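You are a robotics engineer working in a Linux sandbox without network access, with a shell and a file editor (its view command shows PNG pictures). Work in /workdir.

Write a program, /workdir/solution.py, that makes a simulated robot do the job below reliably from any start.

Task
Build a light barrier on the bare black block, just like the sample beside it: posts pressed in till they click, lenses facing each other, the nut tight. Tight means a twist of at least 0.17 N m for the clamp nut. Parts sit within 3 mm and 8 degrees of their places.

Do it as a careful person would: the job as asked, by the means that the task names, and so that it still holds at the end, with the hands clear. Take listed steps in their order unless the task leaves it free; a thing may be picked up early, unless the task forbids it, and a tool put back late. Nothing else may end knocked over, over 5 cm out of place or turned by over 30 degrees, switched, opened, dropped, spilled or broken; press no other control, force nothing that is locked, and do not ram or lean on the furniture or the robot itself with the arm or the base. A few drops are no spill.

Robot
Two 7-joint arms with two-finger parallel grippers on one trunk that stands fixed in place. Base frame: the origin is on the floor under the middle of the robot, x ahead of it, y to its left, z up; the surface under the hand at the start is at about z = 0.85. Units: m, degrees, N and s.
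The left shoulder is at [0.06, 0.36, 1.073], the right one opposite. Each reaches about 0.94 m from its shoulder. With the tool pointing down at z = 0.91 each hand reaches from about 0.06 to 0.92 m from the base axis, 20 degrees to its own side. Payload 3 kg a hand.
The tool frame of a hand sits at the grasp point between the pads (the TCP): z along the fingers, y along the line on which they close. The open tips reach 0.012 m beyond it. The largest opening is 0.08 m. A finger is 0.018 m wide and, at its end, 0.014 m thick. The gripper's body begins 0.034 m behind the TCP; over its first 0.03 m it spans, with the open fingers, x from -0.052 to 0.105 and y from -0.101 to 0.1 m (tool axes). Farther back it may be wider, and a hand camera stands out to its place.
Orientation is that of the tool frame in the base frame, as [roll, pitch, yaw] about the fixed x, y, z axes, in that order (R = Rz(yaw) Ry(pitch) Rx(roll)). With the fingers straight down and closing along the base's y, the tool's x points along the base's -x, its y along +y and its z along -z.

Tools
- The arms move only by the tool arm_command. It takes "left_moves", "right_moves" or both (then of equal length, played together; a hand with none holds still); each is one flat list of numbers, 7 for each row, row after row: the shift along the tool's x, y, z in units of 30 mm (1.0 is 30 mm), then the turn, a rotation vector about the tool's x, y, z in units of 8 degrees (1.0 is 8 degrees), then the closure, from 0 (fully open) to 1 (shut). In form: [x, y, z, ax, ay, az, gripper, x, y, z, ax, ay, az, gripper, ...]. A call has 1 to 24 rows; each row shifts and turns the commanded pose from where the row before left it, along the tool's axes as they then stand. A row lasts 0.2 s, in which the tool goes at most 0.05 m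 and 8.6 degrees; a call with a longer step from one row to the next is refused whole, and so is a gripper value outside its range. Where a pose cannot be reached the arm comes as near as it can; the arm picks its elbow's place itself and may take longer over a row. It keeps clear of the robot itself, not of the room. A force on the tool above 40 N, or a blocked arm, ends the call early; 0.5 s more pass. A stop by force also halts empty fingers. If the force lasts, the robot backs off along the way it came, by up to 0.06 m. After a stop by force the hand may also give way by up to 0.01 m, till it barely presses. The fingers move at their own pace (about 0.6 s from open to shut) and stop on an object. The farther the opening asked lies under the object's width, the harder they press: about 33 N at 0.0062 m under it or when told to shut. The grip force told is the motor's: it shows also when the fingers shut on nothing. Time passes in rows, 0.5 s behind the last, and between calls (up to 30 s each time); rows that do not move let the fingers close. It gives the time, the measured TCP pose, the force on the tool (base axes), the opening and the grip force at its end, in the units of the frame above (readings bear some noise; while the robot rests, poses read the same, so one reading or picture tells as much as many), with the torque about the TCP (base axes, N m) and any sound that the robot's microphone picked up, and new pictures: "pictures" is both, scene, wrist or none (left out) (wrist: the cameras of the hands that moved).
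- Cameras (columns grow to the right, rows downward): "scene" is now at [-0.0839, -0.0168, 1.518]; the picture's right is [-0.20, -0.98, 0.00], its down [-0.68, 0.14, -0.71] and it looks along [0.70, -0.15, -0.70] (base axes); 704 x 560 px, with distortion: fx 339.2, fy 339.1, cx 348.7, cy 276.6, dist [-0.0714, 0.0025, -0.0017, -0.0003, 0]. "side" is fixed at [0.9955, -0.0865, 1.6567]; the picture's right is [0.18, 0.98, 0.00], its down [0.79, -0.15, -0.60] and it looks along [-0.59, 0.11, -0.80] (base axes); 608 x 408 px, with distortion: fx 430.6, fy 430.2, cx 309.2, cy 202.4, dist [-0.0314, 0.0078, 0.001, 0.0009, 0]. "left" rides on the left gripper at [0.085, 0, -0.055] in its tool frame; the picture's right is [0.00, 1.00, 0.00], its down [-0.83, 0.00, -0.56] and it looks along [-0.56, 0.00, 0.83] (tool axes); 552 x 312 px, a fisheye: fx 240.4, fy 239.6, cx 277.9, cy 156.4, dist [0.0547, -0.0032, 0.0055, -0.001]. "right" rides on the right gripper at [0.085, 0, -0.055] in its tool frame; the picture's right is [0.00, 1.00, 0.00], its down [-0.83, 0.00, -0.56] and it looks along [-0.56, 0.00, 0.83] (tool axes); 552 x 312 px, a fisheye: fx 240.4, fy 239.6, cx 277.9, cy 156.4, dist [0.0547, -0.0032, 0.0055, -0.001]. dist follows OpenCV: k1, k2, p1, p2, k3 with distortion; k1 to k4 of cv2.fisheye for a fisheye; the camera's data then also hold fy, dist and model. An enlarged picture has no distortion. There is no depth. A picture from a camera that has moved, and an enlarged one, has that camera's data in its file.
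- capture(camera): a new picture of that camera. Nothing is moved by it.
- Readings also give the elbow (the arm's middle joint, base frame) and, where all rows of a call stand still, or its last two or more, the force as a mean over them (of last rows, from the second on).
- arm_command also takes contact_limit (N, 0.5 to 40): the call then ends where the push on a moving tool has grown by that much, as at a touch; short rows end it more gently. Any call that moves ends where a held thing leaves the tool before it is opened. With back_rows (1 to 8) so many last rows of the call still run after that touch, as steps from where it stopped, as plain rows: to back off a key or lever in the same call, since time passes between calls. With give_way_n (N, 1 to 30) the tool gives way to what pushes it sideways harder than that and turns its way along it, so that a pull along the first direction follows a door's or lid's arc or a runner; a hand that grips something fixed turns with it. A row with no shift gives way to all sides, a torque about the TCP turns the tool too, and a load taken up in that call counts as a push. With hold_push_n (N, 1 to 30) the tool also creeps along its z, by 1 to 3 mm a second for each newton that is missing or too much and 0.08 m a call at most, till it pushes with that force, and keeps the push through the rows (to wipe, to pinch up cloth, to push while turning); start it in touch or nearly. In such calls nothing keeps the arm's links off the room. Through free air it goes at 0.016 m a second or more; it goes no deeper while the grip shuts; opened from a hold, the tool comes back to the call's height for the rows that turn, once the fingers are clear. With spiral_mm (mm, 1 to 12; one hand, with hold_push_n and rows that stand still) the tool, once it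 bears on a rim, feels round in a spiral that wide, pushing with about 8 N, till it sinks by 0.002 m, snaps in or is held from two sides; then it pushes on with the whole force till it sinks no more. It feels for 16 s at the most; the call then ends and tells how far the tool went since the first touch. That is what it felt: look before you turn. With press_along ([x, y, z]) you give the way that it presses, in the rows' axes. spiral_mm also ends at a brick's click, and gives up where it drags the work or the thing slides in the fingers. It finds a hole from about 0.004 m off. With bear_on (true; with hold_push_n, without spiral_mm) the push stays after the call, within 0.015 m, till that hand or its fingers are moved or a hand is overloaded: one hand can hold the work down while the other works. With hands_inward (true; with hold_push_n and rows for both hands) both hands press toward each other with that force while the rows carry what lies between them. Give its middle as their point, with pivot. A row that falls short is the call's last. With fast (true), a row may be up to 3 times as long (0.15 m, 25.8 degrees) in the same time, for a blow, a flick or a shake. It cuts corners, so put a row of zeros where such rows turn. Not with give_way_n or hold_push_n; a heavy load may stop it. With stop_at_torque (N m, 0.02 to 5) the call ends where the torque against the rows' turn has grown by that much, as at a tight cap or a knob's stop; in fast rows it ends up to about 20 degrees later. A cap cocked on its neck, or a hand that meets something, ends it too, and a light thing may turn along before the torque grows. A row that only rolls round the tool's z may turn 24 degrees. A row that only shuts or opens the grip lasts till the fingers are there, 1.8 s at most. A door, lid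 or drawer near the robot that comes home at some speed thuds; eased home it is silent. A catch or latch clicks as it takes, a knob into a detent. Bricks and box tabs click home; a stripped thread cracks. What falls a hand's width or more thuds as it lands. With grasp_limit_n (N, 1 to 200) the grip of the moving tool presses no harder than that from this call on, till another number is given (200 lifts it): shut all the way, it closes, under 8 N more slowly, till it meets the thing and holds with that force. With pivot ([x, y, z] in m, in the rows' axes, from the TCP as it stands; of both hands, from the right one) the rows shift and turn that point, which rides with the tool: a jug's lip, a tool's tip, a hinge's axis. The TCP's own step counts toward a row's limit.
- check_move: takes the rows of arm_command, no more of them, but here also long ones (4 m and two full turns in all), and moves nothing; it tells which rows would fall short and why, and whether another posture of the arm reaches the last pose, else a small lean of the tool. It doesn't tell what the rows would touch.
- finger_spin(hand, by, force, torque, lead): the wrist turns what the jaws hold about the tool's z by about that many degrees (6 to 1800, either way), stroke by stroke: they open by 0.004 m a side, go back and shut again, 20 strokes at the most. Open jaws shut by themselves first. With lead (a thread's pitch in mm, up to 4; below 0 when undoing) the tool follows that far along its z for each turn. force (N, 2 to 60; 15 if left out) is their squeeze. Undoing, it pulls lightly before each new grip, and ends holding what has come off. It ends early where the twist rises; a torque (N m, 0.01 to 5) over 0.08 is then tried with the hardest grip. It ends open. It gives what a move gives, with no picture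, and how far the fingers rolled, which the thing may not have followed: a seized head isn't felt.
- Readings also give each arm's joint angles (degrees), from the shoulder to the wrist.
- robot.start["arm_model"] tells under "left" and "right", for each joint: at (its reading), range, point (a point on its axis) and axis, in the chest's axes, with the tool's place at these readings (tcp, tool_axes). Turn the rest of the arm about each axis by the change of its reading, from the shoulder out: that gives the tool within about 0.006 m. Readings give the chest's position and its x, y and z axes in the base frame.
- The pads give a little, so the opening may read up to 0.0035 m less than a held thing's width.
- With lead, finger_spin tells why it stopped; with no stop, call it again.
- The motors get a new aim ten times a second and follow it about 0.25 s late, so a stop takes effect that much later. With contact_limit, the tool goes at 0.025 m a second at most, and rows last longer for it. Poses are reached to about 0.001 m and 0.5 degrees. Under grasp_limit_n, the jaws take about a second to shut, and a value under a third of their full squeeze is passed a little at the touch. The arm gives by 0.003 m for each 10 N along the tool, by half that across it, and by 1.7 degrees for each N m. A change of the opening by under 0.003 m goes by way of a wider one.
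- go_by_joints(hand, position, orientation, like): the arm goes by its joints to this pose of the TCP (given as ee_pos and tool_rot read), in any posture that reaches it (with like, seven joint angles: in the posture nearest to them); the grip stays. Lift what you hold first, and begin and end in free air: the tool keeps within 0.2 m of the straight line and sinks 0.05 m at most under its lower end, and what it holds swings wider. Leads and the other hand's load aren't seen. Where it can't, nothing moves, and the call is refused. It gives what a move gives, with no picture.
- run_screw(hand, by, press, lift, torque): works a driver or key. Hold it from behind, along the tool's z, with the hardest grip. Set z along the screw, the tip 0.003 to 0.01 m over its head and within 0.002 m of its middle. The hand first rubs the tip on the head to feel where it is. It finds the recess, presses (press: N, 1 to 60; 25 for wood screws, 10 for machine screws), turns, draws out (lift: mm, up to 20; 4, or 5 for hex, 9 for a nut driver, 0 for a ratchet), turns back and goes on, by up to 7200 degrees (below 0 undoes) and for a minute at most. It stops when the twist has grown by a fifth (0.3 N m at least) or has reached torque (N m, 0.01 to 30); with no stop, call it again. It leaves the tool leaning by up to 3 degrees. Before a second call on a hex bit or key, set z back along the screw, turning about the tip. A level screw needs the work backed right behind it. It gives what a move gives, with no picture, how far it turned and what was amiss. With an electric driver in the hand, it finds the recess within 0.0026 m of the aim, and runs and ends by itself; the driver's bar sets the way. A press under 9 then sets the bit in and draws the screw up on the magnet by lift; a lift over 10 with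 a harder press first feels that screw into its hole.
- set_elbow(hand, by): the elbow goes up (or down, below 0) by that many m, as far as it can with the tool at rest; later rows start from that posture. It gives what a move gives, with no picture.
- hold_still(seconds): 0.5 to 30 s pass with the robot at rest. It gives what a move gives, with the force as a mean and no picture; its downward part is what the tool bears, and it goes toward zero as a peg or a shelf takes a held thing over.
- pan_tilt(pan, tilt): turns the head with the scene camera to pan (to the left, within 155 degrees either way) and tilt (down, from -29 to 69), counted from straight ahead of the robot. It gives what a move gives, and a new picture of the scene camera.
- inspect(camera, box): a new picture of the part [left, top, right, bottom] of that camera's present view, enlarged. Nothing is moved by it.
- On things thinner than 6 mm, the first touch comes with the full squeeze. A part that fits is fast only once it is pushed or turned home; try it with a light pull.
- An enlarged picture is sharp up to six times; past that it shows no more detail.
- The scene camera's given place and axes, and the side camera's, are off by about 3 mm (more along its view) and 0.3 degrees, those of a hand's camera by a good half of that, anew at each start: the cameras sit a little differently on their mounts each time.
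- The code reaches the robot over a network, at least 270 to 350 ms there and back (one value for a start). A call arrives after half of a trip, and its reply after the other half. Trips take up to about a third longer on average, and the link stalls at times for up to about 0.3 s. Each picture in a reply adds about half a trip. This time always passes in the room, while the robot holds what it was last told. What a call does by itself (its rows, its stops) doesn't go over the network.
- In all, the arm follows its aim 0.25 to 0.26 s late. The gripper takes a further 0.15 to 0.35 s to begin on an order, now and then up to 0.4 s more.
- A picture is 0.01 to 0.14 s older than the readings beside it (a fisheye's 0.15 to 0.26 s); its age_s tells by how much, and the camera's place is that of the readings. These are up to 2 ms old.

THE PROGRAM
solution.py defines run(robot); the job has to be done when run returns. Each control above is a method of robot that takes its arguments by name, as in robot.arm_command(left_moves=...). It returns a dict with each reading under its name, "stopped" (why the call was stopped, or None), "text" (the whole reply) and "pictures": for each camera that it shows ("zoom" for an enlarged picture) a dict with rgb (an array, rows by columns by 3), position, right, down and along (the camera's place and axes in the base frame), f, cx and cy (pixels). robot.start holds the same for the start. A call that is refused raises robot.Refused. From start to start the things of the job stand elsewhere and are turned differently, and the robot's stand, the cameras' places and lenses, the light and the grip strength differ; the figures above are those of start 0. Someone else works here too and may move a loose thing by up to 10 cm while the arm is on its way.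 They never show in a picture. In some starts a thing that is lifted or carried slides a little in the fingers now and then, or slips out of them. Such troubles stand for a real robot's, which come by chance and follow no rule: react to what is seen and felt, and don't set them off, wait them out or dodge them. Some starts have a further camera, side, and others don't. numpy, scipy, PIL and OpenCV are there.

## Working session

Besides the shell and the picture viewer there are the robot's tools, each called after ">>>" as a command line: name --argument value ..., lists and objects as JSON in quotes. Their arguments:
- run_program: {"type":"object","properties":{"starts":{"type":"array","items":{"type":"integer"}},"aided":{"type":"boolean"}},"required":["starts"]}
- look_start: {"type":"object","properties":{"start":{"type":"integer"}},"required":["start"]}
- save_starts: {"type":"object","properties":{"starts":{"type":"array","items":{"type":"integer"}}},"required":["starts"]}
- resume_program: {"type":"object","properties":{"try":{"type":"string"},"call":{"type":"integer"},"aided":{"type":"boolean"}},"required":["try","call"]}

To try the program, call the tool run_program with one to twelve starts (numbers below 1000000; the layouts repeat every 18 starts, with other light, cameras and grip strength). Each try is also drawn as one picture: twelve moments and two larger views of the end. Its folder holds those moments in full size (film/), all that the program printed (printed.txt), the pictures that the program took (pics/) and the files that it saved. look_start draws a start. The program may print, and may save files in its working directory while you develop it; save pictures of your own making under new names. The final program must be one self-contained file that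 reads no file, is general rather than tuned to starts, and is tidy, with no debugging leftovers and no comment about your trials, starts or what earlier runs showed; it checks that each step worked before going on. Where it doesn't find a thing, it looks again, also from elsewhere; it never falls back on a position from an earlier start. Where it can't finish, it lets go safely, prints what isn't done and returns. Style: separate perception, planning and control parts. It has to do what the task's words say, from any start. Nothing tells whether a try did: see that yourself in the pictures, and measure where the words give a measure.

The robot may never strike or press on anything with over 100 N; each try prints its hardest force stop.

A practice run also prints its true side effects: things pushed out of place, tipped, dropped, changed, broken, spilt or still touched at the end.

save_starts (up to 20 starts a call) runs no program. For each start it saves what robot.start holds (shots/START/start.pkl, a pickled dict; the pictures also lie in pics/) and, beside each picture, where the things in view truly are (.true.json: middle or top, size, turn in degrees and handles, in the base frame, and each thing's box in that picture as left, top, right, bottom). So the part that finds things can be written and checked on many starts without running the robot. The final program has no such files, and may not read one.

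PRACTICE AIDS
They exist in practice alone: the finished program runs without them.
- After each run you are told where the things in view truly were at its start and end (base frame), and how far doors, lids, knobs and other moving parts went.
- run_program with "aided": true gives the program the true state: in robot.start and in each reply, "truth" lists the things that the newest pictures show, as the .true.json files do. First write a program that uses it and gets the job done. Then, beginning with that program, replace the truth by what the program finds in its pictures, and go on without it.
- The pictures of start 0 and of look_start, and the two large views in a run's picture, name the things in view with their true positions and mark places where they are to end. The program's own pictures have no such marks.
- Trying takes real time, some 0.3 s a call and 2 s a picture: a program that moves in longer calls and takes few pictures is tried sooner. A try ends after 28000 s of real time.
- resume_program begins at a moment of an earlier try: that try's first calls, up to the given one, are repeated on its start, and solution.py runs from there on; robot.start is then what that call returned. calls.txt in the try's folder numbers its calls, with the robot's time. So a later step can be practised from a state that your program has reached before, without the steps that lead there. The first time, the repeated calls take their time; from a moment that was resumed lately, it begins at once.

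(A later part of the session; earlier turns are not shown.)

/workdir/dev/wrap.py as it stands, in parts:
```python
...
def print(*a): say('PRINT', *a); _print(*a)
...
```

>>> run_program --starts '[200,201,202,203,204,205,206,207,208,209,210,211]'

```text
start 200: the program ran to its end; ended at 648 s after 329 calls; force stops 0; side effects: none; picture: runs/036_start200/film.png
truly, at the start (base frame, m): barrier block middle [0.496, 0.136, 0.884], turned -50.0 degrees; sender head middle [0.403, -0.027, 0.86], turned -175.0 degrees; receiver head middle [0.441, 0.078, 0.86], turned -106.0 degrees; fibre amplifier middle [0.302, 0.062, 0.859], turned 132.0 degrees; clamp strap middle [0.471, -0.04, 0.854], turned -140.0 degrees; acrylic post middle [0.618, 0.068, 0.888], turned -50.0 degrees; acrylic post middle [0.648, 0.031, 0.888], turned -50.0 degrees; clamp nut middle [0.541, 0.028, 0.857], turned -124.0 degrees; controller power switch middle [0.629, 0.417, 0.973], turned to 18.0 degrees (shut -18.0, open 18.0); zero button middle [0.697, 0.343, 0.959], slid to -0.0 (shut 0.0, open 0.003); gate cable plug middle [0.582, 0.349, 0.878], turned -45.0 degrees; bulb test button middle [0.742, 0.297, 0.959], slid to -0.0 (shut 0.0, open 0.003); seat cable plug middle [0.63, 0.301, 0.878], turned -45.0 degrees; holder cable plug middle [0.678, 0.253, 0.878], turned -45.0 degrees; sample barrier middle [0.363, 0.234, 0.9], turned -21.0 degrees; nail brush middle [0.806, 0.566, 0.867], turned -35.0 degrees
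truly, at the end (base frame, m): barrier block middle [0.496, 0.136, 0.884], turned -50.0 degrees; sender head middle [0.489, 0.178, 0.94], turned -50.0 degrees; receiver head middle [0.536, 0.122, 0.94], turned 130.0 degrees; fibre amplifier middle [0.466, 0.143, 0.887], turned -50.0 degrees; clamp strap middle [0.495, 0.109, 0.9], turned -50.0 degrees; acrylic post middle [0.487, 0.181, 0.909], turned -50.0 degrees; acrylic post middle [0.538, 0.119, 0.909], turned -50.0 degrees; clamp nut middle [0.493, 0.111, 0.912], turned -145.0 degrees; controller power switch middle [0.629, 0.417, 0.973], turned to 18.0 degrees (shut -18.0, open 18.0); sample barrier middle [0.363, 0.234, 0.9], turned -21.0 degrees; gate cable plug middle [0.582, 0.349, 0.878], turned -45.0 degrees; zero button middle [0.697, 0.343, 0.959], slid to -0.0 (shut 0.0, open 0.003); seat cable plug middle [0.63, 0.301, 0.878], turned -45.0 degrees
truly, parts that move: controller power switch turns from -18 (shut) to 18 (open) degrees: 18 at the start, 18 to 18 on the way, 18 at the end; zero button slides from 0 (shut) to 3 (open) mm: -0 at the start, -0 to -0 on the way, -0 at the end; bulb test button slides from 0 (shut) to 3 (open) mm: -0 at the start, -0 to -0 on the way, -0 at the end
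The light barrier is built.

start 201: the program ran to its end; ended at 621 s after 323 calls; force stops 0; side effects: none; picture: runs/036_start201/film.png
truly, at the start (base frame, m): barrier block middle [0.565, 0.08, 0.884], turned 149.0 degrees; sender head middle [0.731, -0.116, 0.86], turned -90.0 degrees; receiver head middle [0.667, -0.194, 0.86], turned 42.0 degrees; fibre amplifier middle [0.562, -0.153, 0.859], turned 110.0 degrees; clamp strap middle [0.395, 0.031, 0.854], turned 17.0 degrees; acrylic post middle [0.601, -0.043, 0.888], turned -46.0 degrees; acrylic post middle [0.634, -0.078, 0.888], turned -46.0 degrees; clamp nut middle [0.514, -0.014, 0.857], turned -82.0 degrees; sample barrier middle [0.461, 0.205, 0.9], turned -53.0 degrees; post holder middle [0.617, -0.06, 0.86], turned -46.0 degrees; controller power switch middle [0.699, 0.346, 0.973], turned to 18.0 degrees (shut -18.0, open 18.0); gate cable plug middle [0.653, 0.278, 0.878], turned -45.0 degrees; zero button middle [0.767, 0.272, 0.959], slid to -0.0 (shut 0.0, open 0.003); seat cable plug middle [0.701, 0.231, 0.878], turned -45.0 degrees; bulb test button middle [0.813, 0.226, 0.959], slid to -0.0 (shut 0.0, open 0.003); holder cable plug middle [0.748, 0.183, 0.878], turned -45.0 degrees
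truly, at the end (base frame, m): barrier block middle [0.565, 0.08, 0.884], turned 149.0 degrees; sender head middle [0.586, 0.042, 0.94], turned 149.0 degrees; receiver head middle [0.523, 0.079, 0.94], turned -31.0 degrees; fibre amplifier middle [0.595, 0.082, 0.887], turned 149.0 degrees; clamp strap middle [0.557, 0.106, 0.9], turned 150.0 degrees; acrylic post middle [0.52, 0.081, 0.909], turned -31.0 degrees; acrylic post middle [0.588, 0.04, 0.909], turned -31.0 degrees; clamp nut middle [0.56, 0.104, 0.912], turned -102.0 degrees; sample barrier middle [0.461, 0.205, 0.9], turned -53.0 degrees; controller power switch middle [0.699, 0.346, 0.973], turned to 18.0 degrees (shut -18.0, open 18.0); gate cable plug middle [0.653, 0.278, 0.878], turned -45.0 degrees
truly, parts that move: controller power switch turns from -18 (shut) to 18 (open) degrees: 18 at the start, 18 to 18 on the way, 18 at the end; zero button slides from 0 (shut) to 3 (open) mm: -0 at the start, -0 to -0 on the way, -0 at the end; bulb test button slides from 0 (shut) to 3 (open) mm: -0 at the start, -0 to -0 on the way, -0 at the end; sprung fixture plate slides from 0 (shut) to 4 (open) mm: -0 at the start, -0 to -0 on the way, -0 at the end
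The light barrier is built.

start 202: the program ran to its end; ended at 673 s after 351 calls; force stops 0; side effects: none; picture: runs/036_start202/film.png
truly, at the start (base frame, m): barrier block middle [0.629, 0.042, 0.884], turned -43.0 degrees; sender head middle [0.669, -0.109, 0.86], turned 103.0 degrees; receiver head middle [0.633, -0.071, 0.86], turned -102.0 degrees; fibre amplifier middle [0.554, -0.024, 0.859], turned -58.0 degrees; clamp strap middle [0.777, -0.146, 0.854], turned 134.0 degrees; acrylic post middle [0.761, -0.063, 0.888], turned -45.0 degrees; acrylic post middle [0.795, -0.097, 0.888], turned -45.0 degrees; clamp nut middle [0.492, -0.037, 0.857], turned -17.0 degrees; controller power switch middle [0.77, 0.346, 0.973], turned to 18.0 degrees (shut -18.0, open 18.0); sample barrier middle [0.477, 0.125, 0.9], turned -38.0 degrees; zero button middle [0.838, 0.272, 0.959], slid to -0.0 (shut 0.0, open 0.003); gate cable plug middle [0.724, 0.278, 0.878], turned -45.0 degrees; seat cable plug middle [0.771, 0.231, 0.878], turned -45.0 degrees; bulb test button middle [0.884, 0.226, 0.959], slid to -0.0 (shut 0.0, open 0.003); holder cable plug middle [0.819, 0.183, 0.878], turned -45.0 degrees
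truly, at the end (base frame, m): barrier block middle [0.628, 0.039, 0.884], turned -45.0 degrees; sender head middle [0.618, 0.081, 0.94], turned -45.0 degrees; receiver head middle [0.67, 0.029, 0.94], turned 134.0 degrees; fibre amplifier middle [0.598, 0.044, 0.887], turned -45.0 degrees; clamp strap middle [0.63, 0.013, 0.9], turned -46.0 degrees; acrylic post middle [0.615, 0.083, 0.909], turned -45.0 degrees; acrylic post middle [0.672, 0.026, 0.909], turned -45.0 degrees; clamp nut middle [0.627, 0.015, 0.912], turned -63.0 degrees; sample barrier middle [0.477, 0.125, 0.9], turned -38.0 degrees
truly, parts that move: controller power switch turns from -18 (shut) to 18 (open) degrees: 18 at the start, 18 to 18 on the way, 18 at the end; zero button slides from 0 (shut) to 3 (open) mm: -0 at the start, -0 to -0 on the way, -0 at the end; bulb test button slides from 0 (shut) to 3 (open) mm: -0 at the start, -0 to -0 on the way, -0 at the end; sprung fixture plate slides from 0 (shut) to 4 (open) mm: -0 at the start, -0 to -0 on the way, -0 at the end
The light barrier is built.

start 203: the program ran to its end; ended at 671 s after 339 calls; force stops 0; side effects: none; picture: runs/036_start203/film.png
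truly, at the start (base frame, m): barrier block middle [0.535, 0.15, 0.884], turned -52.0 degrees; sender head middle [0.407, 0.031, 0.86], turned -29.0 degrees; receiver head middle [0.437, 0.074, 0.86], turned -18.0 degrees; fibre amplifier middle [0.324, 0.134, 0.859], turned -58.0 degrees; clamp strap middle [0.294, 0.185, 0.854], turned 36.0 degrees; acrylic post middle [0.652, 0.049, 0.888], turned -21.0 degrees; acrylic post middle [0.696, 0.032, 0.888], turned -21.0 degrees; clamp nut middle [0.489, -0.018, 0.857], turned -177.0 degrees; sample barrier middle [0.394, 0.26, 0.9], turned -37.0 degrees; controller power switch middle [0.664, 0.452, 0.973], turned to 18.0 degrees (shut -18.0, open 18.0); post holder middle [0.674, 0.041, 0.86], turned -21.0 degrees; gate cable plug middle [0.618, 0.384, 0.878], turned -45.0 degrees; gate sensor cable middle [0.817, 0.056, 0.857]; zero button middle [0.732, 0.378, 0.959], slid to -0.0 (shut 0.0, open 0.003); holder sensor cable middle [0.802, 0.096, 0.861]; seat sensor cable middle [0.861, 0.03, 0.855]
truly, at the end (base frame, m): barrier block middle [0.519, 0.073, 0.884], turned -56.0 degrees; sender head middle [0.517, 0.115, 0.94], turned -56.0 degrees; receiver head middle [0.558, 0.055, 0.94], turned 124.0 degrees; fibre amplifier middle [0.491, 0.083, 0.887], turned -56.0 degrees; clamp strap middle [0.515, 0.046, 0.9], turned -54.0 degrees; acrylic post middle [0.56, 0.052, 0.909], turned -56.0 degrees; acrylic post middle [0.515, 0.118, 0.909], turned -56.0 degrees; clamp nut middle [0.514, 0.049, 0.912], turned 148.0 degrees; sample barrier middle [0.394, 0.26, 0.9], turned -37.0 degrees; controller power switch middle [0.664, 0.452, 0.973], turned to 18.0 degrees (shut -18.0, open 18.0); gate cable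 plug middle [0.618, 0.384, 0.878], turned -45.0 degrees; seat cable plug middle [0.665, 0.337, 0.878], turned -45.0 degrees; zero button middle [0.732, 0.378, 0.959], slid to -0.0 (shut 0.0, open 0.003)
truly, parts that move: controller power switch turns from -18 (shut) to 18 (open) degrees: 18 at the start, 18 to 18 on the way, 18 at the end; zero button slides from 0 (shut) to 3 (open) mm: -0 at the start, -0 to -0 on the way, -0 at the end; bulb test button slides from 0 (shut) to 3 (open) mm: -0 at the start, -0 to -0 on the way, -0 at the end
The light barrier is built.

start 204: the program ran to its end; ended at 821 s after 413 calls; force stops 0; side effects: none; picture: runs/036_start204/film.png
truly, at the start (base frame, m): barrier block middle [0.677, 0.075, 0.884], turned -54.0 degrees; sender head middle [0.701, -0.083, 0.86], turned -69.0 degrees; receiver head middle [0.851, -0.073, 0.86], turned 9.0 degrees; fibre amplifier middle [0.485, -0.001, 0.859], turned 110.0 degrees; clamp strap middle [0.659, -0.143, 0.854], turned 164.0 degrees; acrylic post middle [0.735, -0.038, 0.888], turned -48.0 degrees; acrylic post middle [0.767, -0.074, 0.888], turned -48.0 degrees; clamp nut middle [0.629, -0.031, 0.857], turned 173.0 degrees; post holder middle [0.751, -0.056, 0.86], turned -48.0 degrees; controller power switch middle [0.806, 0.381, 0.973], turned to 18.0 degrees (shut -18.0, open 18.0); sample barrier middle [0.552, 0.049, 0.9], turned -45.0 degrees; gate cable plug middle [0.759, 0.314, 0.878], turned -45.0 degrees; zero button middle [0.873, 0.308, 0.959], slid to -0.0 (shut 0.0, open 0.003); seat cable plug middle [0.807, 0.266, 0.878], turned -45.0 degrees; bulb test button middle [0.919, 0.262, 0.959], slid to -0.0 (shut 0.0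, open 0.003); holder cable plug middle [0.855, 0.218, 0.878], turned -45.0 degrees
truly, at the end (base frame, m): barrier block middle [0.676, 0.075, 0.884], turned -55.0 degrees; sender head middle [0.673, 0.117, 0.94], turned -55.0 degrees; receiver head middle [0.716, 0.058, 0.94], turned 125.0 degrees; fibre amplifier middle [0.648, 0.084, 0.887], turned -55.0 degrees; clamp strap middle [0.673, 0.047, 0.9], turned -55.0 degrees; acrylic post middle [0.671, 0.12, 0.909], turned -55.0 degrees; acrylic post middle [0.717, 0.055, 0.909], turned -55.0 degrees; clamp nut middle [0.671, 0.051, 0.912], turned 149.0 degrees
truly, parts that move: controller power switch turns from -18 (shut) to 18 (open) degrees: 18 at the start, 18 to 18 on the way, 18 at the end; zero button slides from 0 (shut) to 3 (open) mm: -0 at the start, -0 to -0 on the way, -0 at the end; bulb test button slides from 0 (shut) to 3 (open) mm: -0 at the start, -0 to -0 on the way, -0 at the end; sprung fixture plate slides from 0 (shut) to 4 (open) mm: -0 at the start, -0 to -0 on the way, -0 at the end
Trying again: the amplifier slipped out of the fingers.
Trying again: the amplifier slipped out of the fingers.
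The light barrier is built.

start 205: the program ran to its end; ended at 755 s after 396 calls; force stops 0; side effects: none; picture: runs/036_start205/film.png
truly, at the start (base frame, m): barrier block middle [0.703, 0.102, 0.884], turned -49.0 degrees; sender head middle [0.855, -0.048, 0.86], turned -126.0 degrees; receiver head middle [0.801, -0.157, 0.86], turned -99.0 degrees; fibre amplifier middle [0.581, -0.073, 0.859], turned 169.0 degrees; clamp strap middle [0.533, 0.027, 0.854], turned -154.0 degrees; acrylic post middle [0.692, -0.094, 0.888], turned -15.0 degrees; acrylic post middle [0.739, -0.107, 0.888], turned -15.0 degrees; clamp nut middle [0.644, 0.032, 0.857], turned 144.0 degrees; sample barrier middle [0.522, 0.193, 0.9], turned -22.0 degrees; post holder middle [0.715, -0.1, 0.86], turned -15.0 degrees; gate cable plug middle [0.759, 0.314, 0.878], turned -45.0 degrees; controller power switch middle [0.806, 0.381, 0.973], turned to 18.0 degrees (shut -18.0, open 18.0); seat cable plug middle [0.807, 0.266, 0.878], turned -45.0 degrees; zero button middle [0.873, 0.308, 0.959], slid to -0.0 (shut 0.0, open 0.003); holder cable plug middle [0.855, 0.218, 0.878], turned -45.0 degrees; bulb test button middle [0.919, 0.262, 0.959], slid to -0.0 (shut 0.0, open 0.003)
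truly, at the end (base frame, m): barrier block middle [0.702, 0.1, 0.884], turned -51.0 degrees; sender head middle [0.696, 0.143, 0.94], turned -51.0 degrees; receiver head middle [0.742, 0.086, 0.94], turned 129.0 degrees; fibre amplifier middle [0.672, 0.108, 0.887], turned -52.0 degrees; clamp strap middle [0.7, 0.073, 0.9], turned -51.0 degrees; acrylic post middle [0.694, 0.145, 0.909], turned -51.0 degrees; acrylic post middle [0.744, 0.083, 0.909], turned -51.0 degrees; clamp nut middle [0.698, 0.076, 0.912], turned 135.0 degrees; sample barrier middle [0.522, 0.193, 0.9], turned -22.0 degrees
truly, parts that move: controller power switch turns from -18 (shut) to 18 (open) degrees: 18 at the start, 18 to 18 on the way, 18 at the end; zero button slides from 0 (shut) to 3 (open) mm: -0 at the start, -0 to -0 on the way, -0 at the end; bulb test button slides from 0 (shut) to 3 (open) mm: -0 at the start, -0 to -0 on the way, -0 at the end; sprung fixture plate slides from 0 (shut) to 4 (open) mm: -0 at the start, -0 to -0 on the way, -0 at the end
The light barrier is built.

start 206: the program ran to its end; ended at 756 s after 387 calls; force stops 0; side effects: none; picture: runs/036_start206/film.png
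truly, at the start (base frame, m): barrier block middle [0.54, 0.165, 0.884], turned -57.0 degrees; sender head middle [0.384, 0.101, 0.86], turned 102.0 degrees; receiver head middle [0.416, 0.134, 0.86], turned -172.0 degrees; fibre amplifier middle [0.497, -0.005, 0.859], turned 94.0 degrees; clamp strap middle [0.658, -0.026, 0.854], turned -140.0 degrees; acrylic post middle [0.61, 0.067, 0.888], turned -50.0 degrees; acrylic post middle [0.641, 0.03, 0.888], turned -50.0 degrees; clamp nut middle [0.455, 0.099, 0.857], turned -164.0 degrees; controller power switch middle [0.664, 0.452, 0.973], turned to 18.0 degrees (shut -18.0, open 18.0); gate cable plug middle [0.618, 0.385, 0.878], turned -45.0 degrees; zero button middle [0.732, 0.379, 0.959], slid to -0.0 (shut 0.0, open 0.003); sample barrier middle [0.344, 0.218, 0.9], turned -36.0 degrees; seat cable plug middle [0.665, 0.337, 0.878], turned -45.0 degrees; bulb test button middle [0.778, 0.333, 0.959], slid to -0.0 (shut 0.0, open 0.003); post holder middle [0.626, 0.049, 0.86], turned -50.0 degrees; holder cable plug middle [0.713, 0.289, 0.878], turned -45.0 degrees
truly, at the end (base frame, m): barrier block middle [0.539, 0.165, 0.884], turned -58.0 degrees; sender head middle [0.538, 0.208, 0.94], turned -58.0 degrees; receiver head middle [0.577, 0.145, 0.94], turned 123.0 degrees; fibre amplifier middle [0.51, 0.176, 0.887], turned -58.0 degrees; clamp strap middle [0.534, 0.138, 0.9], turned -57.0 degrees; acrylic post middle [0.579, 0.143, 0.909], turned -58.0 degrees; acrylic post middle [0.536, 0.21, 0.909], turned -58.0 degrees; clamp nut middle [0.533, 0.141, 0.912], turned -164.0 degrees; sample barrier middle [0.344, 0.218, 0.9], turned -36.0 degrees; controller power switch middle [0.664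, 0.452, 0.973], turned to 18.0 degrees (shut -18.0, open 18.0); gate cable plug middle [0.618, 0.385, 0.878], turned -45.0 degrees; seat cable plug middle [0.665, 0.337, 0.878], turned -45.0 degrees; zero button middle [0.732, 0.379, 0.959], slid to -0.0 (shut 0.0, open 0.003)
truly, parts that move: controller power switch turns from -18 (shut) to 18 (open) degrees: 18 at the start, 18 to 18 on the way, 18 at the end; zero button slides from 0 (shut) to 3 (open) mm: -0 at the start, -0 to -0 on the way, -0 at the end; bulb test button slides from 0 (shut) to 3 (open) mm: -0 at the start, -0 to -0 on the way, -0 at the end; black torch switch slides from 0 (shut) to 7 (open) mm: -0 at the start, -0 to -0 on the way, -0 at the end
The light barrier is built.

start 207: the program ran to its end; ended at 660 s after 357 calls; force stops 0; side effects: none; picture: runs/036_start207/film.png
truly, at the start (base frame, m): barrier block middle [0.664, 0.133, 0.884], turned -45.0 degrees; sender head middle [0.629, 0.003, 0.86], turned -44.0 degrees; receiver head middle [0.509, 0.102, 0.86], turned -103.0 degrees; fibre amplifier middle [0.513, 0.176, 0.859], turned -70.0 degrees; clamp strap middle [0.723, -0.05, 0.854], turned -39.0 degrees; acrylic post middle [0.738, 0.03, 0.888], turned -13.0 degrees; acrylic post middle [0.785, 0.019, 0.888], turned -13.0 degrees; clamp nut middle [0.574, 0.05, 0.857], turned -50.0 degrees; sample barrier middle [0.565, 0.281, 0.9], turned -35.0 degrees; post holder middle [0.761, 0.024, 0.86], turned -13.0 degrees; gate cable plug middle [0.759, 0.385, 0.878], turned -45.0 degrees; controller power switch middle [0.805, 0.452, 0.973], turned to 18.0 degrees (shut -18.0, open 18.0); seat cable plug middle [0.807, 0.337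, 0.878], turned -45.0 degrees
truly, at the end (base frame, m): barrier block middle [0.664, 0.133, 0.884], turned -46.0 degrees; sender head middle [0.654, 0.174, 0.94], turned -45.0 degrees; receiver head middle [0.705, 0.123, 0.94], turned 134.0 degrees; fibre amplifier middle [0.633, 0.138, 0.887], turned -46.0 degrees; clamp strap middle [0.665, 0.106, 0.9], turned -44.0 degrees; acrylic post middle [0.652, 0.177, 0.909], turned -45.0 degrees; acrylic post middle [0.708, 0.12, 0.909], turned 134.0 degrees; clamp nut middle [0.663, 0.109, 0.912], turned -79.0 degrees; sample barrier middle [0.565, 0.281, 0.9], turned -35.0 degrees
truly, parts that move: controller power switch turns from -18 (shut) to 18 (open) degrees: 18 at the start, 18 to 18 on the way, 18 at the end; zero button slides from 0 (shut) to 3 (open) mm: -0 at the start, -0 to -0 on the way, -0 at the end; bulb test button slides from 0 (shut) to 3 (open) mm: -0 at the start, -0 to -0 on the way, -0 at the end
The light barrier is built.

start 208: the program ran to its end; ended at 732 s after 348 calls; force stops 0; side effects: none; picture: runs/036_start208/film.png
truly, at the start (base frame, m): barrier block middle [0.573, 0.123, 0.884], turned -137.0 degrees; sender head middle [0.805, -0.103, 0.86], turned 84.0 degrees; receiver head middle [0.623, -0.068, 0.86], turned -100.0 degrees; fibre amplifier middle [0.519, -0.058, 0.859], turned 51.0 degrees; clamp strap middle [0.609, 0.006, 0.854], turned 119.0 degrees; acrylic post middle [0.738, 0.014, 0.888], turned -84.0 degrees; acrylic post middle [0.743, -0.034, 0.888], turned -84.0 degrees; clamp nut middle [0.479, 0.037, 0.857], turned -29.0 degrees; controller power switch middle [0.735, 0.381, 0.973], turned to 18.0 degrees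 (shut -18.0, open 18.0); gate cable plug middle [0.688, 0.314, 0.878], turned -45.0 degrees; sample barrier middle [0.463, 0.217, 0.9], turned -37.0 degrees; zero button middle [0.803, 0.308, 0.959], slid to -0.0 (shut 0.0, open 0.003); seat cable plug middle [0.736, 0.266, 0.878], turned -45.0 degrees; bulb test button middle [0.849, 0.262, 0.959], slid to -0.0 (shut 0.0, open 0.003); holder cable plug middle [0.784, 0.218, 0.878], turned -45.0 degrees; post holder middle [0.741, -0.01, 0.86], turned -84.0 degrees
truly, at the end (base frame, m): barrier block middle [0.572, 0.123, 0.884], turned -138.0 degrees; sender head middle [0.614, 0.131, 0.94], turned -137.0 degrees; receiver head middle [0.56, 0.082, 0.94], turned 42.0 degrees; fibre amplifier middle [0.579, 0.152, 0.887], turned -138.0 degrees; clamp strap middle [0.545, 0.122, 0.9], turned -137.0 degrees; acrylic post middle [0.617, 0.133, 0.909], turned -137.0 degrees; acrylic post middle [0.558, 0.08, 0.909], turned -138.0 degrees; clamp nut middle [0.548, 0.125, 0.912], turned -20.0 degrees; sample barrier middle [0.463, 0.217, 0.9], turned -37.0 degrees; controller power switch middle [0.735, 0.381, 0.973], turned to 18.0 degrees (shut -18.0, open 18.0); gate cable plug middle [0.688, 0.314, 0.878], turned -45.0 degrees
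truly, parts that move: controller power switch turns from -18 (shut) to 18 (open) degrees: 18 at the start, 18 to 18 on the way, 18 at the end; zero button slides from 0 (shut) to 3 (open) mm: -0 at the start, -0 to -0 on the way, -0 at the end; bulb test button slides from 0 (shut) to 3 (open) mm: -0 at the start, -0 to -0 on the way, -0 at the end; sprung fixture plate slides from 0 (shut) to 4 (open) mm: -0 at the start, -0 to -0 on the way, -0 at the end
Trying again: the clamp strap is not where it was.
The light barrier is built.

start 209: the program ran to its end; ended at 638 s after 333 calls; force stops 0; side effects: none; picture: runs/036_start209/film.png
truly, at the start (base frame, m): barrier block middle [0.534, 0.114, 0.884], turned 139.0 degrees; sender head middle [0.601, 0.025, 0.86], turned 69.0 degrees; receiver head middle [0.504, -0.159, 0.86], turned -92.0 degrees; fibre amplifier middle [0.385, 0.073, 0.859], turned 153.0 degrees; clamp strap middle [0.282, 0.067, 0.854], turned -24.0 degrees; acrylic post middle [0.622, -0.063, 0.888], turned -50.0 degrees; acrylic post middle [0.653, -0.1, 0.888], turned -50.0 degrees; clamp nut middle [0.526, -0.041, 0.857], turned -52.0 degrees; controller power switch middle [0.664, 0.381, 0.973], turned to 18.0 degrees (shut -18.0, open 18.0); zero button middle [0.732, 0.308, 0.959], slid to -0.0 (shut 0.0, open 0.003); bulb test button middle [0.778, 0.262, 0.959], slid to -0.0 (shut 0.0, open 0.003); post holder middle [0.637, -0.081, 0.86], turned -50.0 degrees; seat cable plug middle [0.665, 0.266, 0.878], turned -45.0 degrees; gate cable plug middle [0.618, 0.314, 0.878], turned -45.0 degrees; holder cable plug middle [0.713, 0.218, 0.878], turned -45.0 degrees; sample barrier middle [0.42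, 0.239, 0.9], turned -35.0 degrees
truly, at the end (base frame, m): barrier block middle [0.534, 0.113, 0.884], turned 140.0 degrees; sender head middle [0.547, 0.073, 0.94], turned 140.0 degrees; receiver head middle [0.492, 0.12, 0.94], turned -40.0 degrees; fibre amplifier middle [0.564, 0.112, 0.887], turned 140.0 degrees; clamp strap middle [0.53, 0.14, 0.9], turned 140.0 degrees; acrylic post middle [0.55, 0.071, 0.909], turned -40.0 degrees; acrylic post middle [0.489, 0.122, 0.909], turned -40.0 degrees; clamp nut middle [0.532, 0.138, 0.912], turned -47.0 degrees; sample barrier middle [0.42, 0.239, 0.9], turned -35.0 degrees; controller power switch middle [0.664, 0.381, 0.973], turned to 18.0 degrees (shut -18.0, open 18.0); gate cable plug middle [0.618, 0.314, 0.878], turned -45.0 degrees; zero button middle [0.732, 0.308, 0.959], slid to -0.0 (shut 0.0, open 0.003); seat cable plug middle [0.665, 0.266, 0.878], turned -45.0 degrees
truly, parts that move: controller power switch turns from -18 (shut) to 18 (open) degrees: 18 at the start, 18 to 18 on the way, 18 at the end; zero button slides from 0 (shut) to 3 (open) mm: -0 at the start, -0 to -0 on the way, -0 at the end; bulb test button slides from 0 (shut) to 3 (open) mm: -0 at the start, -0 to -0 on the way, -0 at the end
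The light barrier is built.

start 210: the program ran to its end; ended at 638 s after 333 calls; force stops 0; side effects: none; picture: runs/036_start210/film.png
truly, at the start (base frame, m): barrier block middle [0.56, 0.132, 0.884], turned -52.0 degrees; sender head middle [0.535, -0.03, 0.86], turned -67.0 degrees; receiver head middle [0.412, 0.201, 0.86], turned -161.0 degrees; fibre amplifier middle [0.429, 0.108, 0.859], turned -128.0 degrees; clamp strap middle [0.463, 0.038, 0.854], turned 148.0 degrees; acrylic post middle [0.608, -0.002, 0.888], turned -9.0 degrees; acrylic post middle [0.655, -0.009, 0.888], turned -9.0 degrees; clamp nut middle [0.496, 0.073, 0.857], turned 78.0 degrees; post holder middle [0.631, -0.005, 0.86], turned -9.0 degrees; controller power switch middle [0.699, 0.417, 0.973], turned to 18.0 degrees (shut -18.0, open 18.0); sample barrier middle [0.47, 0.264, 0.9], turned -46.0 degrees; gate cable plug middle [0.653, 0.349, 0.878], turned -45.0 degrees; zero button middle [0.767, 0.343, 0.959], slid to -0.0 (shut 0.0, open 0.003); gate sensor cable middle [0.852, 0.021, 0.857]; seat cable plug middle [0.701, 0.302, 0.878], turned -45.0 degrees; holder sensor cable middle [0.838, 0.061, 0.861]
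truly, at the end (base frame, m): barrier block middle [0.56, 0.132, 0.884], turned -52.0 degrees; sender head middle [0.555, 0.174, 0.94], turned -53.0 degrees; receiver head middle [0.6, 0.117, 0.94], turned 128.0 degrees; fibre amplifier middle [0.531, 0.14, 0.887], turned -52.0 degrees; clamp strap middle [0.558, 0.104, 0.9], turned -53.0 degrees; acrylic post middle [0.553, 0.177, 0.909], turned -52.0 degrees; acrylic post middle [0.602, 0.114, 0.909], turned -53.0 degrees; clamp nut middle [0.556, 0.107, 0.912], turned 48.0 degrees; sample barrier middle [0.47, 0.264, 0.9], turned -46.0 degrees; controller power switch middle [0.699, 0.417, 0.973], turned to 18.0 degrees (shut -18.0, open 18.0); gate cable plug middle [0.653, 0.349, 0.878], turned -45.0 degrees
truly, parts that move: controller power switch turns from -18 (shut) to 18 (open) degrees: 18 at the start, 18 to 18 on the way, 18 at the end; zero button slides from 0 (shut) to 3 (open) mm: -0 at the start, -0 to -0 on the way, -0 at the end; bulb test button slides from 0 (shut) to 3 (open) mm: -0 at the start, -0 to -0 on the way, -0 at the end
Trying again: the amplifier is not where it was.
The light barrier is built.

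start 211: the program ran to its end; ended at 615 s after 328 calls; force stops 0; side effects: none; picture: runs/036_start211/film.png
truly, at the start (base frame, m): barrier block middle [0.55, 0.089, 0.884], turned -31.0 degrees; sender head middle [0.433, 0.07, 0.86], turned 166.0 degrees; receiver head middle [0.506, -0.133, 0.86], turned 156.0 degrees; fibre amplifier middle [0.388, -0.028, 0.859], turned -119.0 degrees; clamp strap middle [0.312, 0.096, 0.854], turned 46.0 degrees; acrylic post middle [0.545, -0.062, 0.888], turned -68.0 degrees; acrylic post middle [0.563, -0.107, 0.888], turned -68.0 degrees; clamp nut middle [0.602, -0.014, 0.857], turned -116.0 degrees; post holder middle [0.554, -0.084, 0.86], turned -68.0 degrees; controller power switch middle [0.664, 0.381, 0.973], turned to 18.0 degrees (shut -18.0, open 18.0); sample barrier middle [0.384, 0.191, 0.9], turned -33.0 degrees; zero button middle [0.732, 0.308, 0.959], slid to -0.0 (shut 0.0, open 0.003); gate cable plug middle [0.618, 0.314, 0.878], turned -45.0 degrees; seat cable plug middle [0.665, 0.266, 0.878], turned -45.0 degrees; bulb test button middle [0.778, 0.262, 0.959], slid to -0.0 (shut 0.0, open 0.003); holder cable plug middle [0.713, 0.218, 0.878], turned -45.0 degrees
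truly, at the end (base frame, m): barrier block middle [0.549, 0.089, 0.884], turned -32.0 degrees; sender head middle [0.53, 0.127, 0.94], turned -31.0 degrees; receiver head middle [0.592, 0.089, 0.94], turned 149.0 degrees; fibre amplifier middle [0.519, 0.086, 0.887], turned -31.0 degrees; clamp strap middle [0.557, 0.063, 0.9], turned -32.0 degrees; acrylic post middle [0.595, 0.087, 0.909], turned -31.0 degrees; acrylic post middle [0.527, 0.129, 0.909], turned -32.0 degrees; clamp nut middle [0.554, 0.065, 0.912], turned -110.0 degrees; controller power switch middle [0.664, 0.381, 0.973], turned to 18.0 degrees (shut -18.0, open 18.0); sample barrier middle [0.384, 0.191, 0.9], turned -33.0 degrees; gate cable plug middle [0.618, 0.314, 0.878], turned -45.0 degrees; zero button middle [0.732, 0.308, 0.959], slid to -0.0 (shut 0.0, open 0.003); seat cable plug middle [0.665, 0.266, 0.878], turned -45.0 degrees
truly, parts that move: controller power switch turns from -18 (shut) to 18 (open) degrees: 18 at the start, 18 to 18 on the way, 18 at the end; zero button slides from 0 (shut) to 3 (open) mm: -0 at the start, -0 to -0 on the way, -0 at the end; bulb test button slides from 0 (shut) to 3 (open) mm: -0 at the start, -0 to -0 on the way, -0 at the end
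The light barrier is built.
```

```bash
cd /workdir; ls runs/036_start203 runs/036_start203/film; head -c 600 runs/036_start203/calls.txt; python3 - <<'EOF'
import numpy as np
# true end poses as reported: block, sender, receiver, amplifier, strap, post, post, nut  (x, y, z in mm, turn)
E={200:"496 136 884 -50 489 178 940 -50 536 122 940 130 466 143 887 -50 495 109 900 -50 487 181 909 -50 538 119 909 -50 493 111 912 0",
201:"565 80 884 149 586 42 940 149 523 79 940 -31 595 82 887 149 557 106 900 150 520 81 909 -31 588 40 909 -31 560 104 912 0",
202:"628 39 884 -45 618 81 940 -45 670 29 940 134 598 44 887 -45 630 13 900 -46 615 83 909 -45 672 26 909 -45 627 15 912 0",
203:"519 73 884 -56 517 115 940 -56 558 55 940 124 491 83 887 -56 515 46 900 -54 560 52 909 -56 515 118 909 -56 514 49 912 0",
204:"676 75 884 -55 673 117 940 -55 716 58 940 125 648 84 887 -55 673 47 900 -55 671 120 909 -55 717 55 909 -55 671 51 912 0",
205:"702 100 884 -51 696 143 940 -51 742 86 940 129 672 108 887 -52 700 73 900 -51 694 145 909 -51 744 83 909 -51 698 76 912 0",
206:"539 165 884 -58 538 208 940 -58 577 145 940 123 510 176 887 -58 534 138 900 -57 579 143 909 -58 536 210 909 -58 533 141 912 0",
207:"664 133 884 -46 654 174 940 -45 705 123 940 134 633 138 887 -46 665 106 900 -44 652 177 909 -45 708 120 909 134 663 109 912 0",
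208:"572 123 884 -138 614 131 940 -137 560 82 940 42 579 152 887 -138 545 122 900 -137 617 133 909 -137 558 80 909 -138 548 125 912 0",
209:"534 113 884 140 547 73 940 140 492 120 940 -40 564 112 887 140 530 140 900 140 550 71 909 -40 489 122 909 -40 532 138 912 0",
210:"560 132 884 -52 555 174 940 -53 600 117 940 128 531 140 887 -52 558 104 900 -53 553 177 909 -52 602 114 909 -53 556 107 912 0",
211:"549 89 884 -32 530 127 940 -31 592 89 940 149 519 86 887 -31 557 63 900 -32 595 87 909 -31 527 129 909 -32 554 65 912 0"}
want=np.array([(-36.5,22,940,0),(36.5,22,940,180),(-24.5,-18,887,0),(20.5,-18,900,0),(-40,22,909,0),(40,22,909,0),(17,-18,912.5,0)])
for s,t in E.items():
    v=np.array(t.split(),float).reshape(8,4); b=v[0]; a=np.radians(b[3]); R=np.array([[np.cos(a),np.sin(a)],[-np.sin(a),np.cos(a)]])
    p=v[1:].copy(); p[:,:2]=(p[:,:2]-b[:2])@R.T; p[:,3]-=b[3]
    if p[4,0]>0: p[[4,5]]=p[[5,4]]
    d=np.linalg.norm(p[:,:3]-want[:,:3],axis=1); per=np.array([360,360,360,360,180,180]); t=np.abs((p[:6,3]-want[:6,3]+per/2)%per-per/2)
    print(s,'worst mm %.1f'%d.max(),'worst deg %.0f'%t.max())
EOF
```

```text
runs/036_start203:
calls.txt
film
film.png
pics
printed.txt
solution.py

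runs/036_start203/film:
00_0s.png
01_30s.png
02_58s.png
03_103s.png
04_129s.png
05_174s.png
06_218s.png
07_322s.png
08_400s.png
09_555s.png
10_653s.png
11_671s.png
1 1.6 s arm_command
2 5.8 s arm_command
3 7.2 s pan_tilt
4 7.8 s inspect
5 9.6 s pan_tilt
6 10.2 s inspect
7 12.8 s inspect
8 15.3 s inspect
9 17.8 s inspect
10 20.6 s inspect
11 24.2 s pan_tilt
12 24.8 s inspect
13 27.1 s inspect
14 29.5 s inspect
15 31.9 s inspect
16 34.3 s inspect
17 39.9 s go_by_joints
18 45.8 s arm_command
19 46.1 s inspect
20 51.2 s arm_command
21 51.5 s inspect
22 54.6 s arm_command
23 55.0 s inspect
24 57.8 s arm_command
25 58.2 s inspect
26 62.7 s arm_command
27 63.0 s inspect
28 67.0 s arm_command
29 67.4 s inspect
30 70.3 s arm_command
31 70.7 s inspect
32 73.9 s ar200 worst mm 0.8 worst deg 0
201 worst mm 1.1 worst deg 1
202 worst mm 1.2 worst deg 1
203 worst mm 0.7 worst deg 2
204 worst mm 1.1 worst deg 0
205 worst mm 1.0 worst deg 1
206 worst mm 0.8 worst deg 1
207 worst mm 1.0 worst deg 2
208 worst mm 1.1 worst deg 1
209 worst mm 1.0 worst deg 0
210 worst mm 0.9 worst deg 1
211 worst mm 0.8 worst deg 1
```

View /workdir/runs/036_start203/film.png

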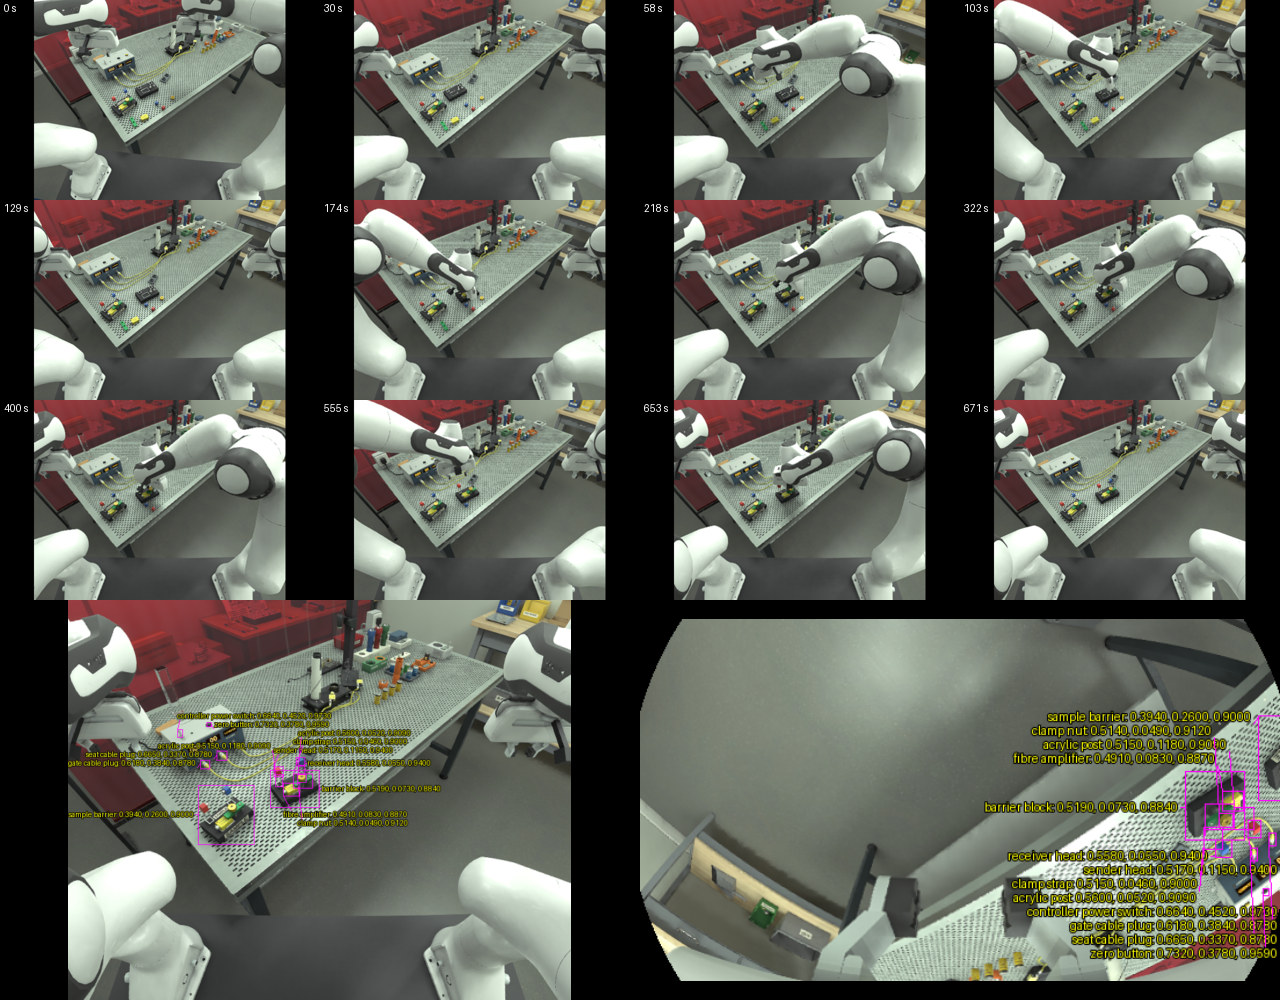

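View /workdir/runs/036_start204/film.png

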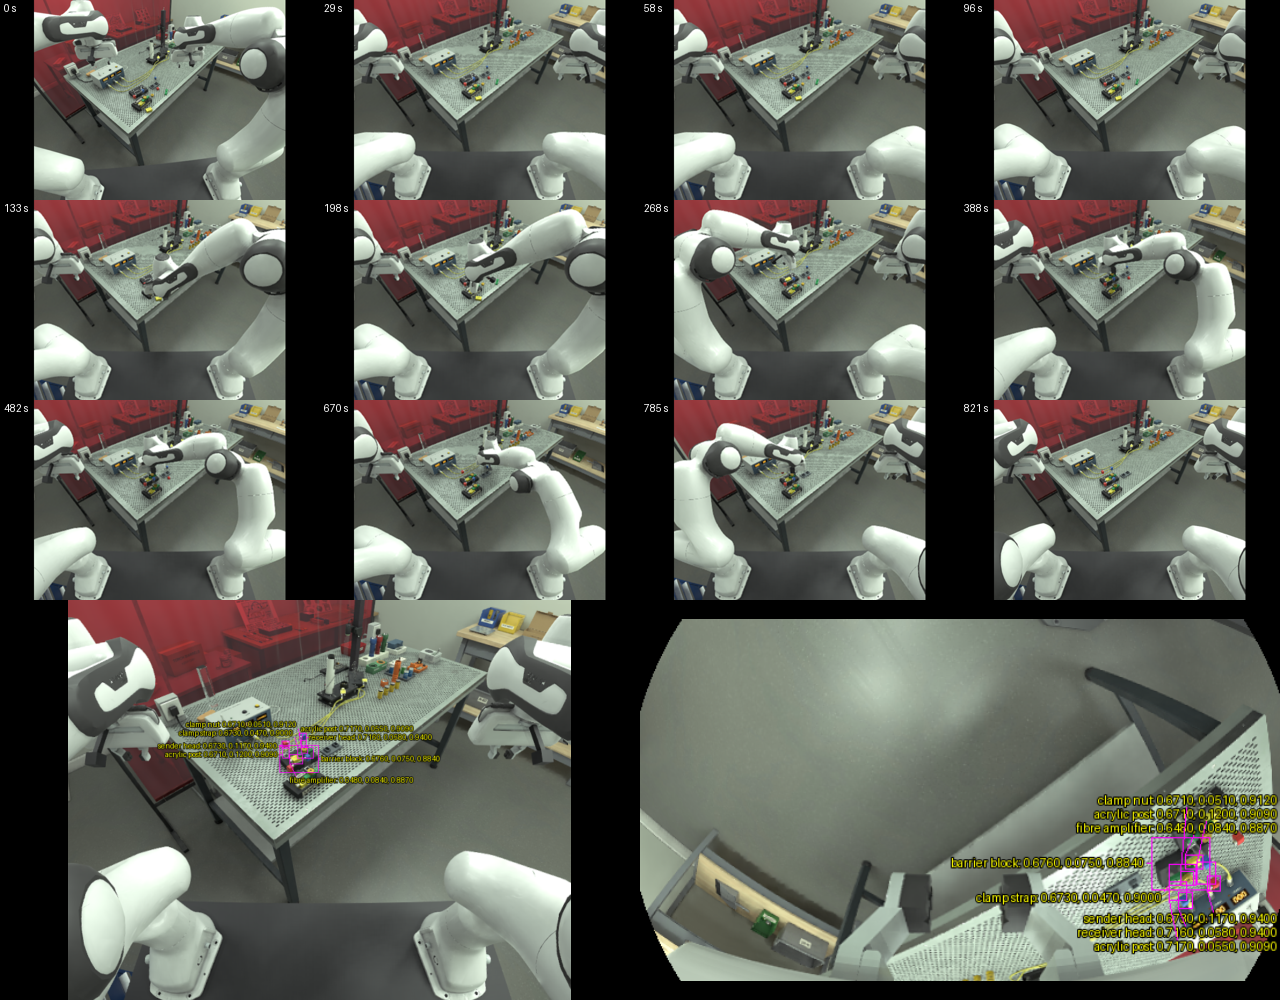

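```bash
cd /workdir && cp solution.py old/solution_036.py && cp -r src old/src_036
```

```text
(no output)
```

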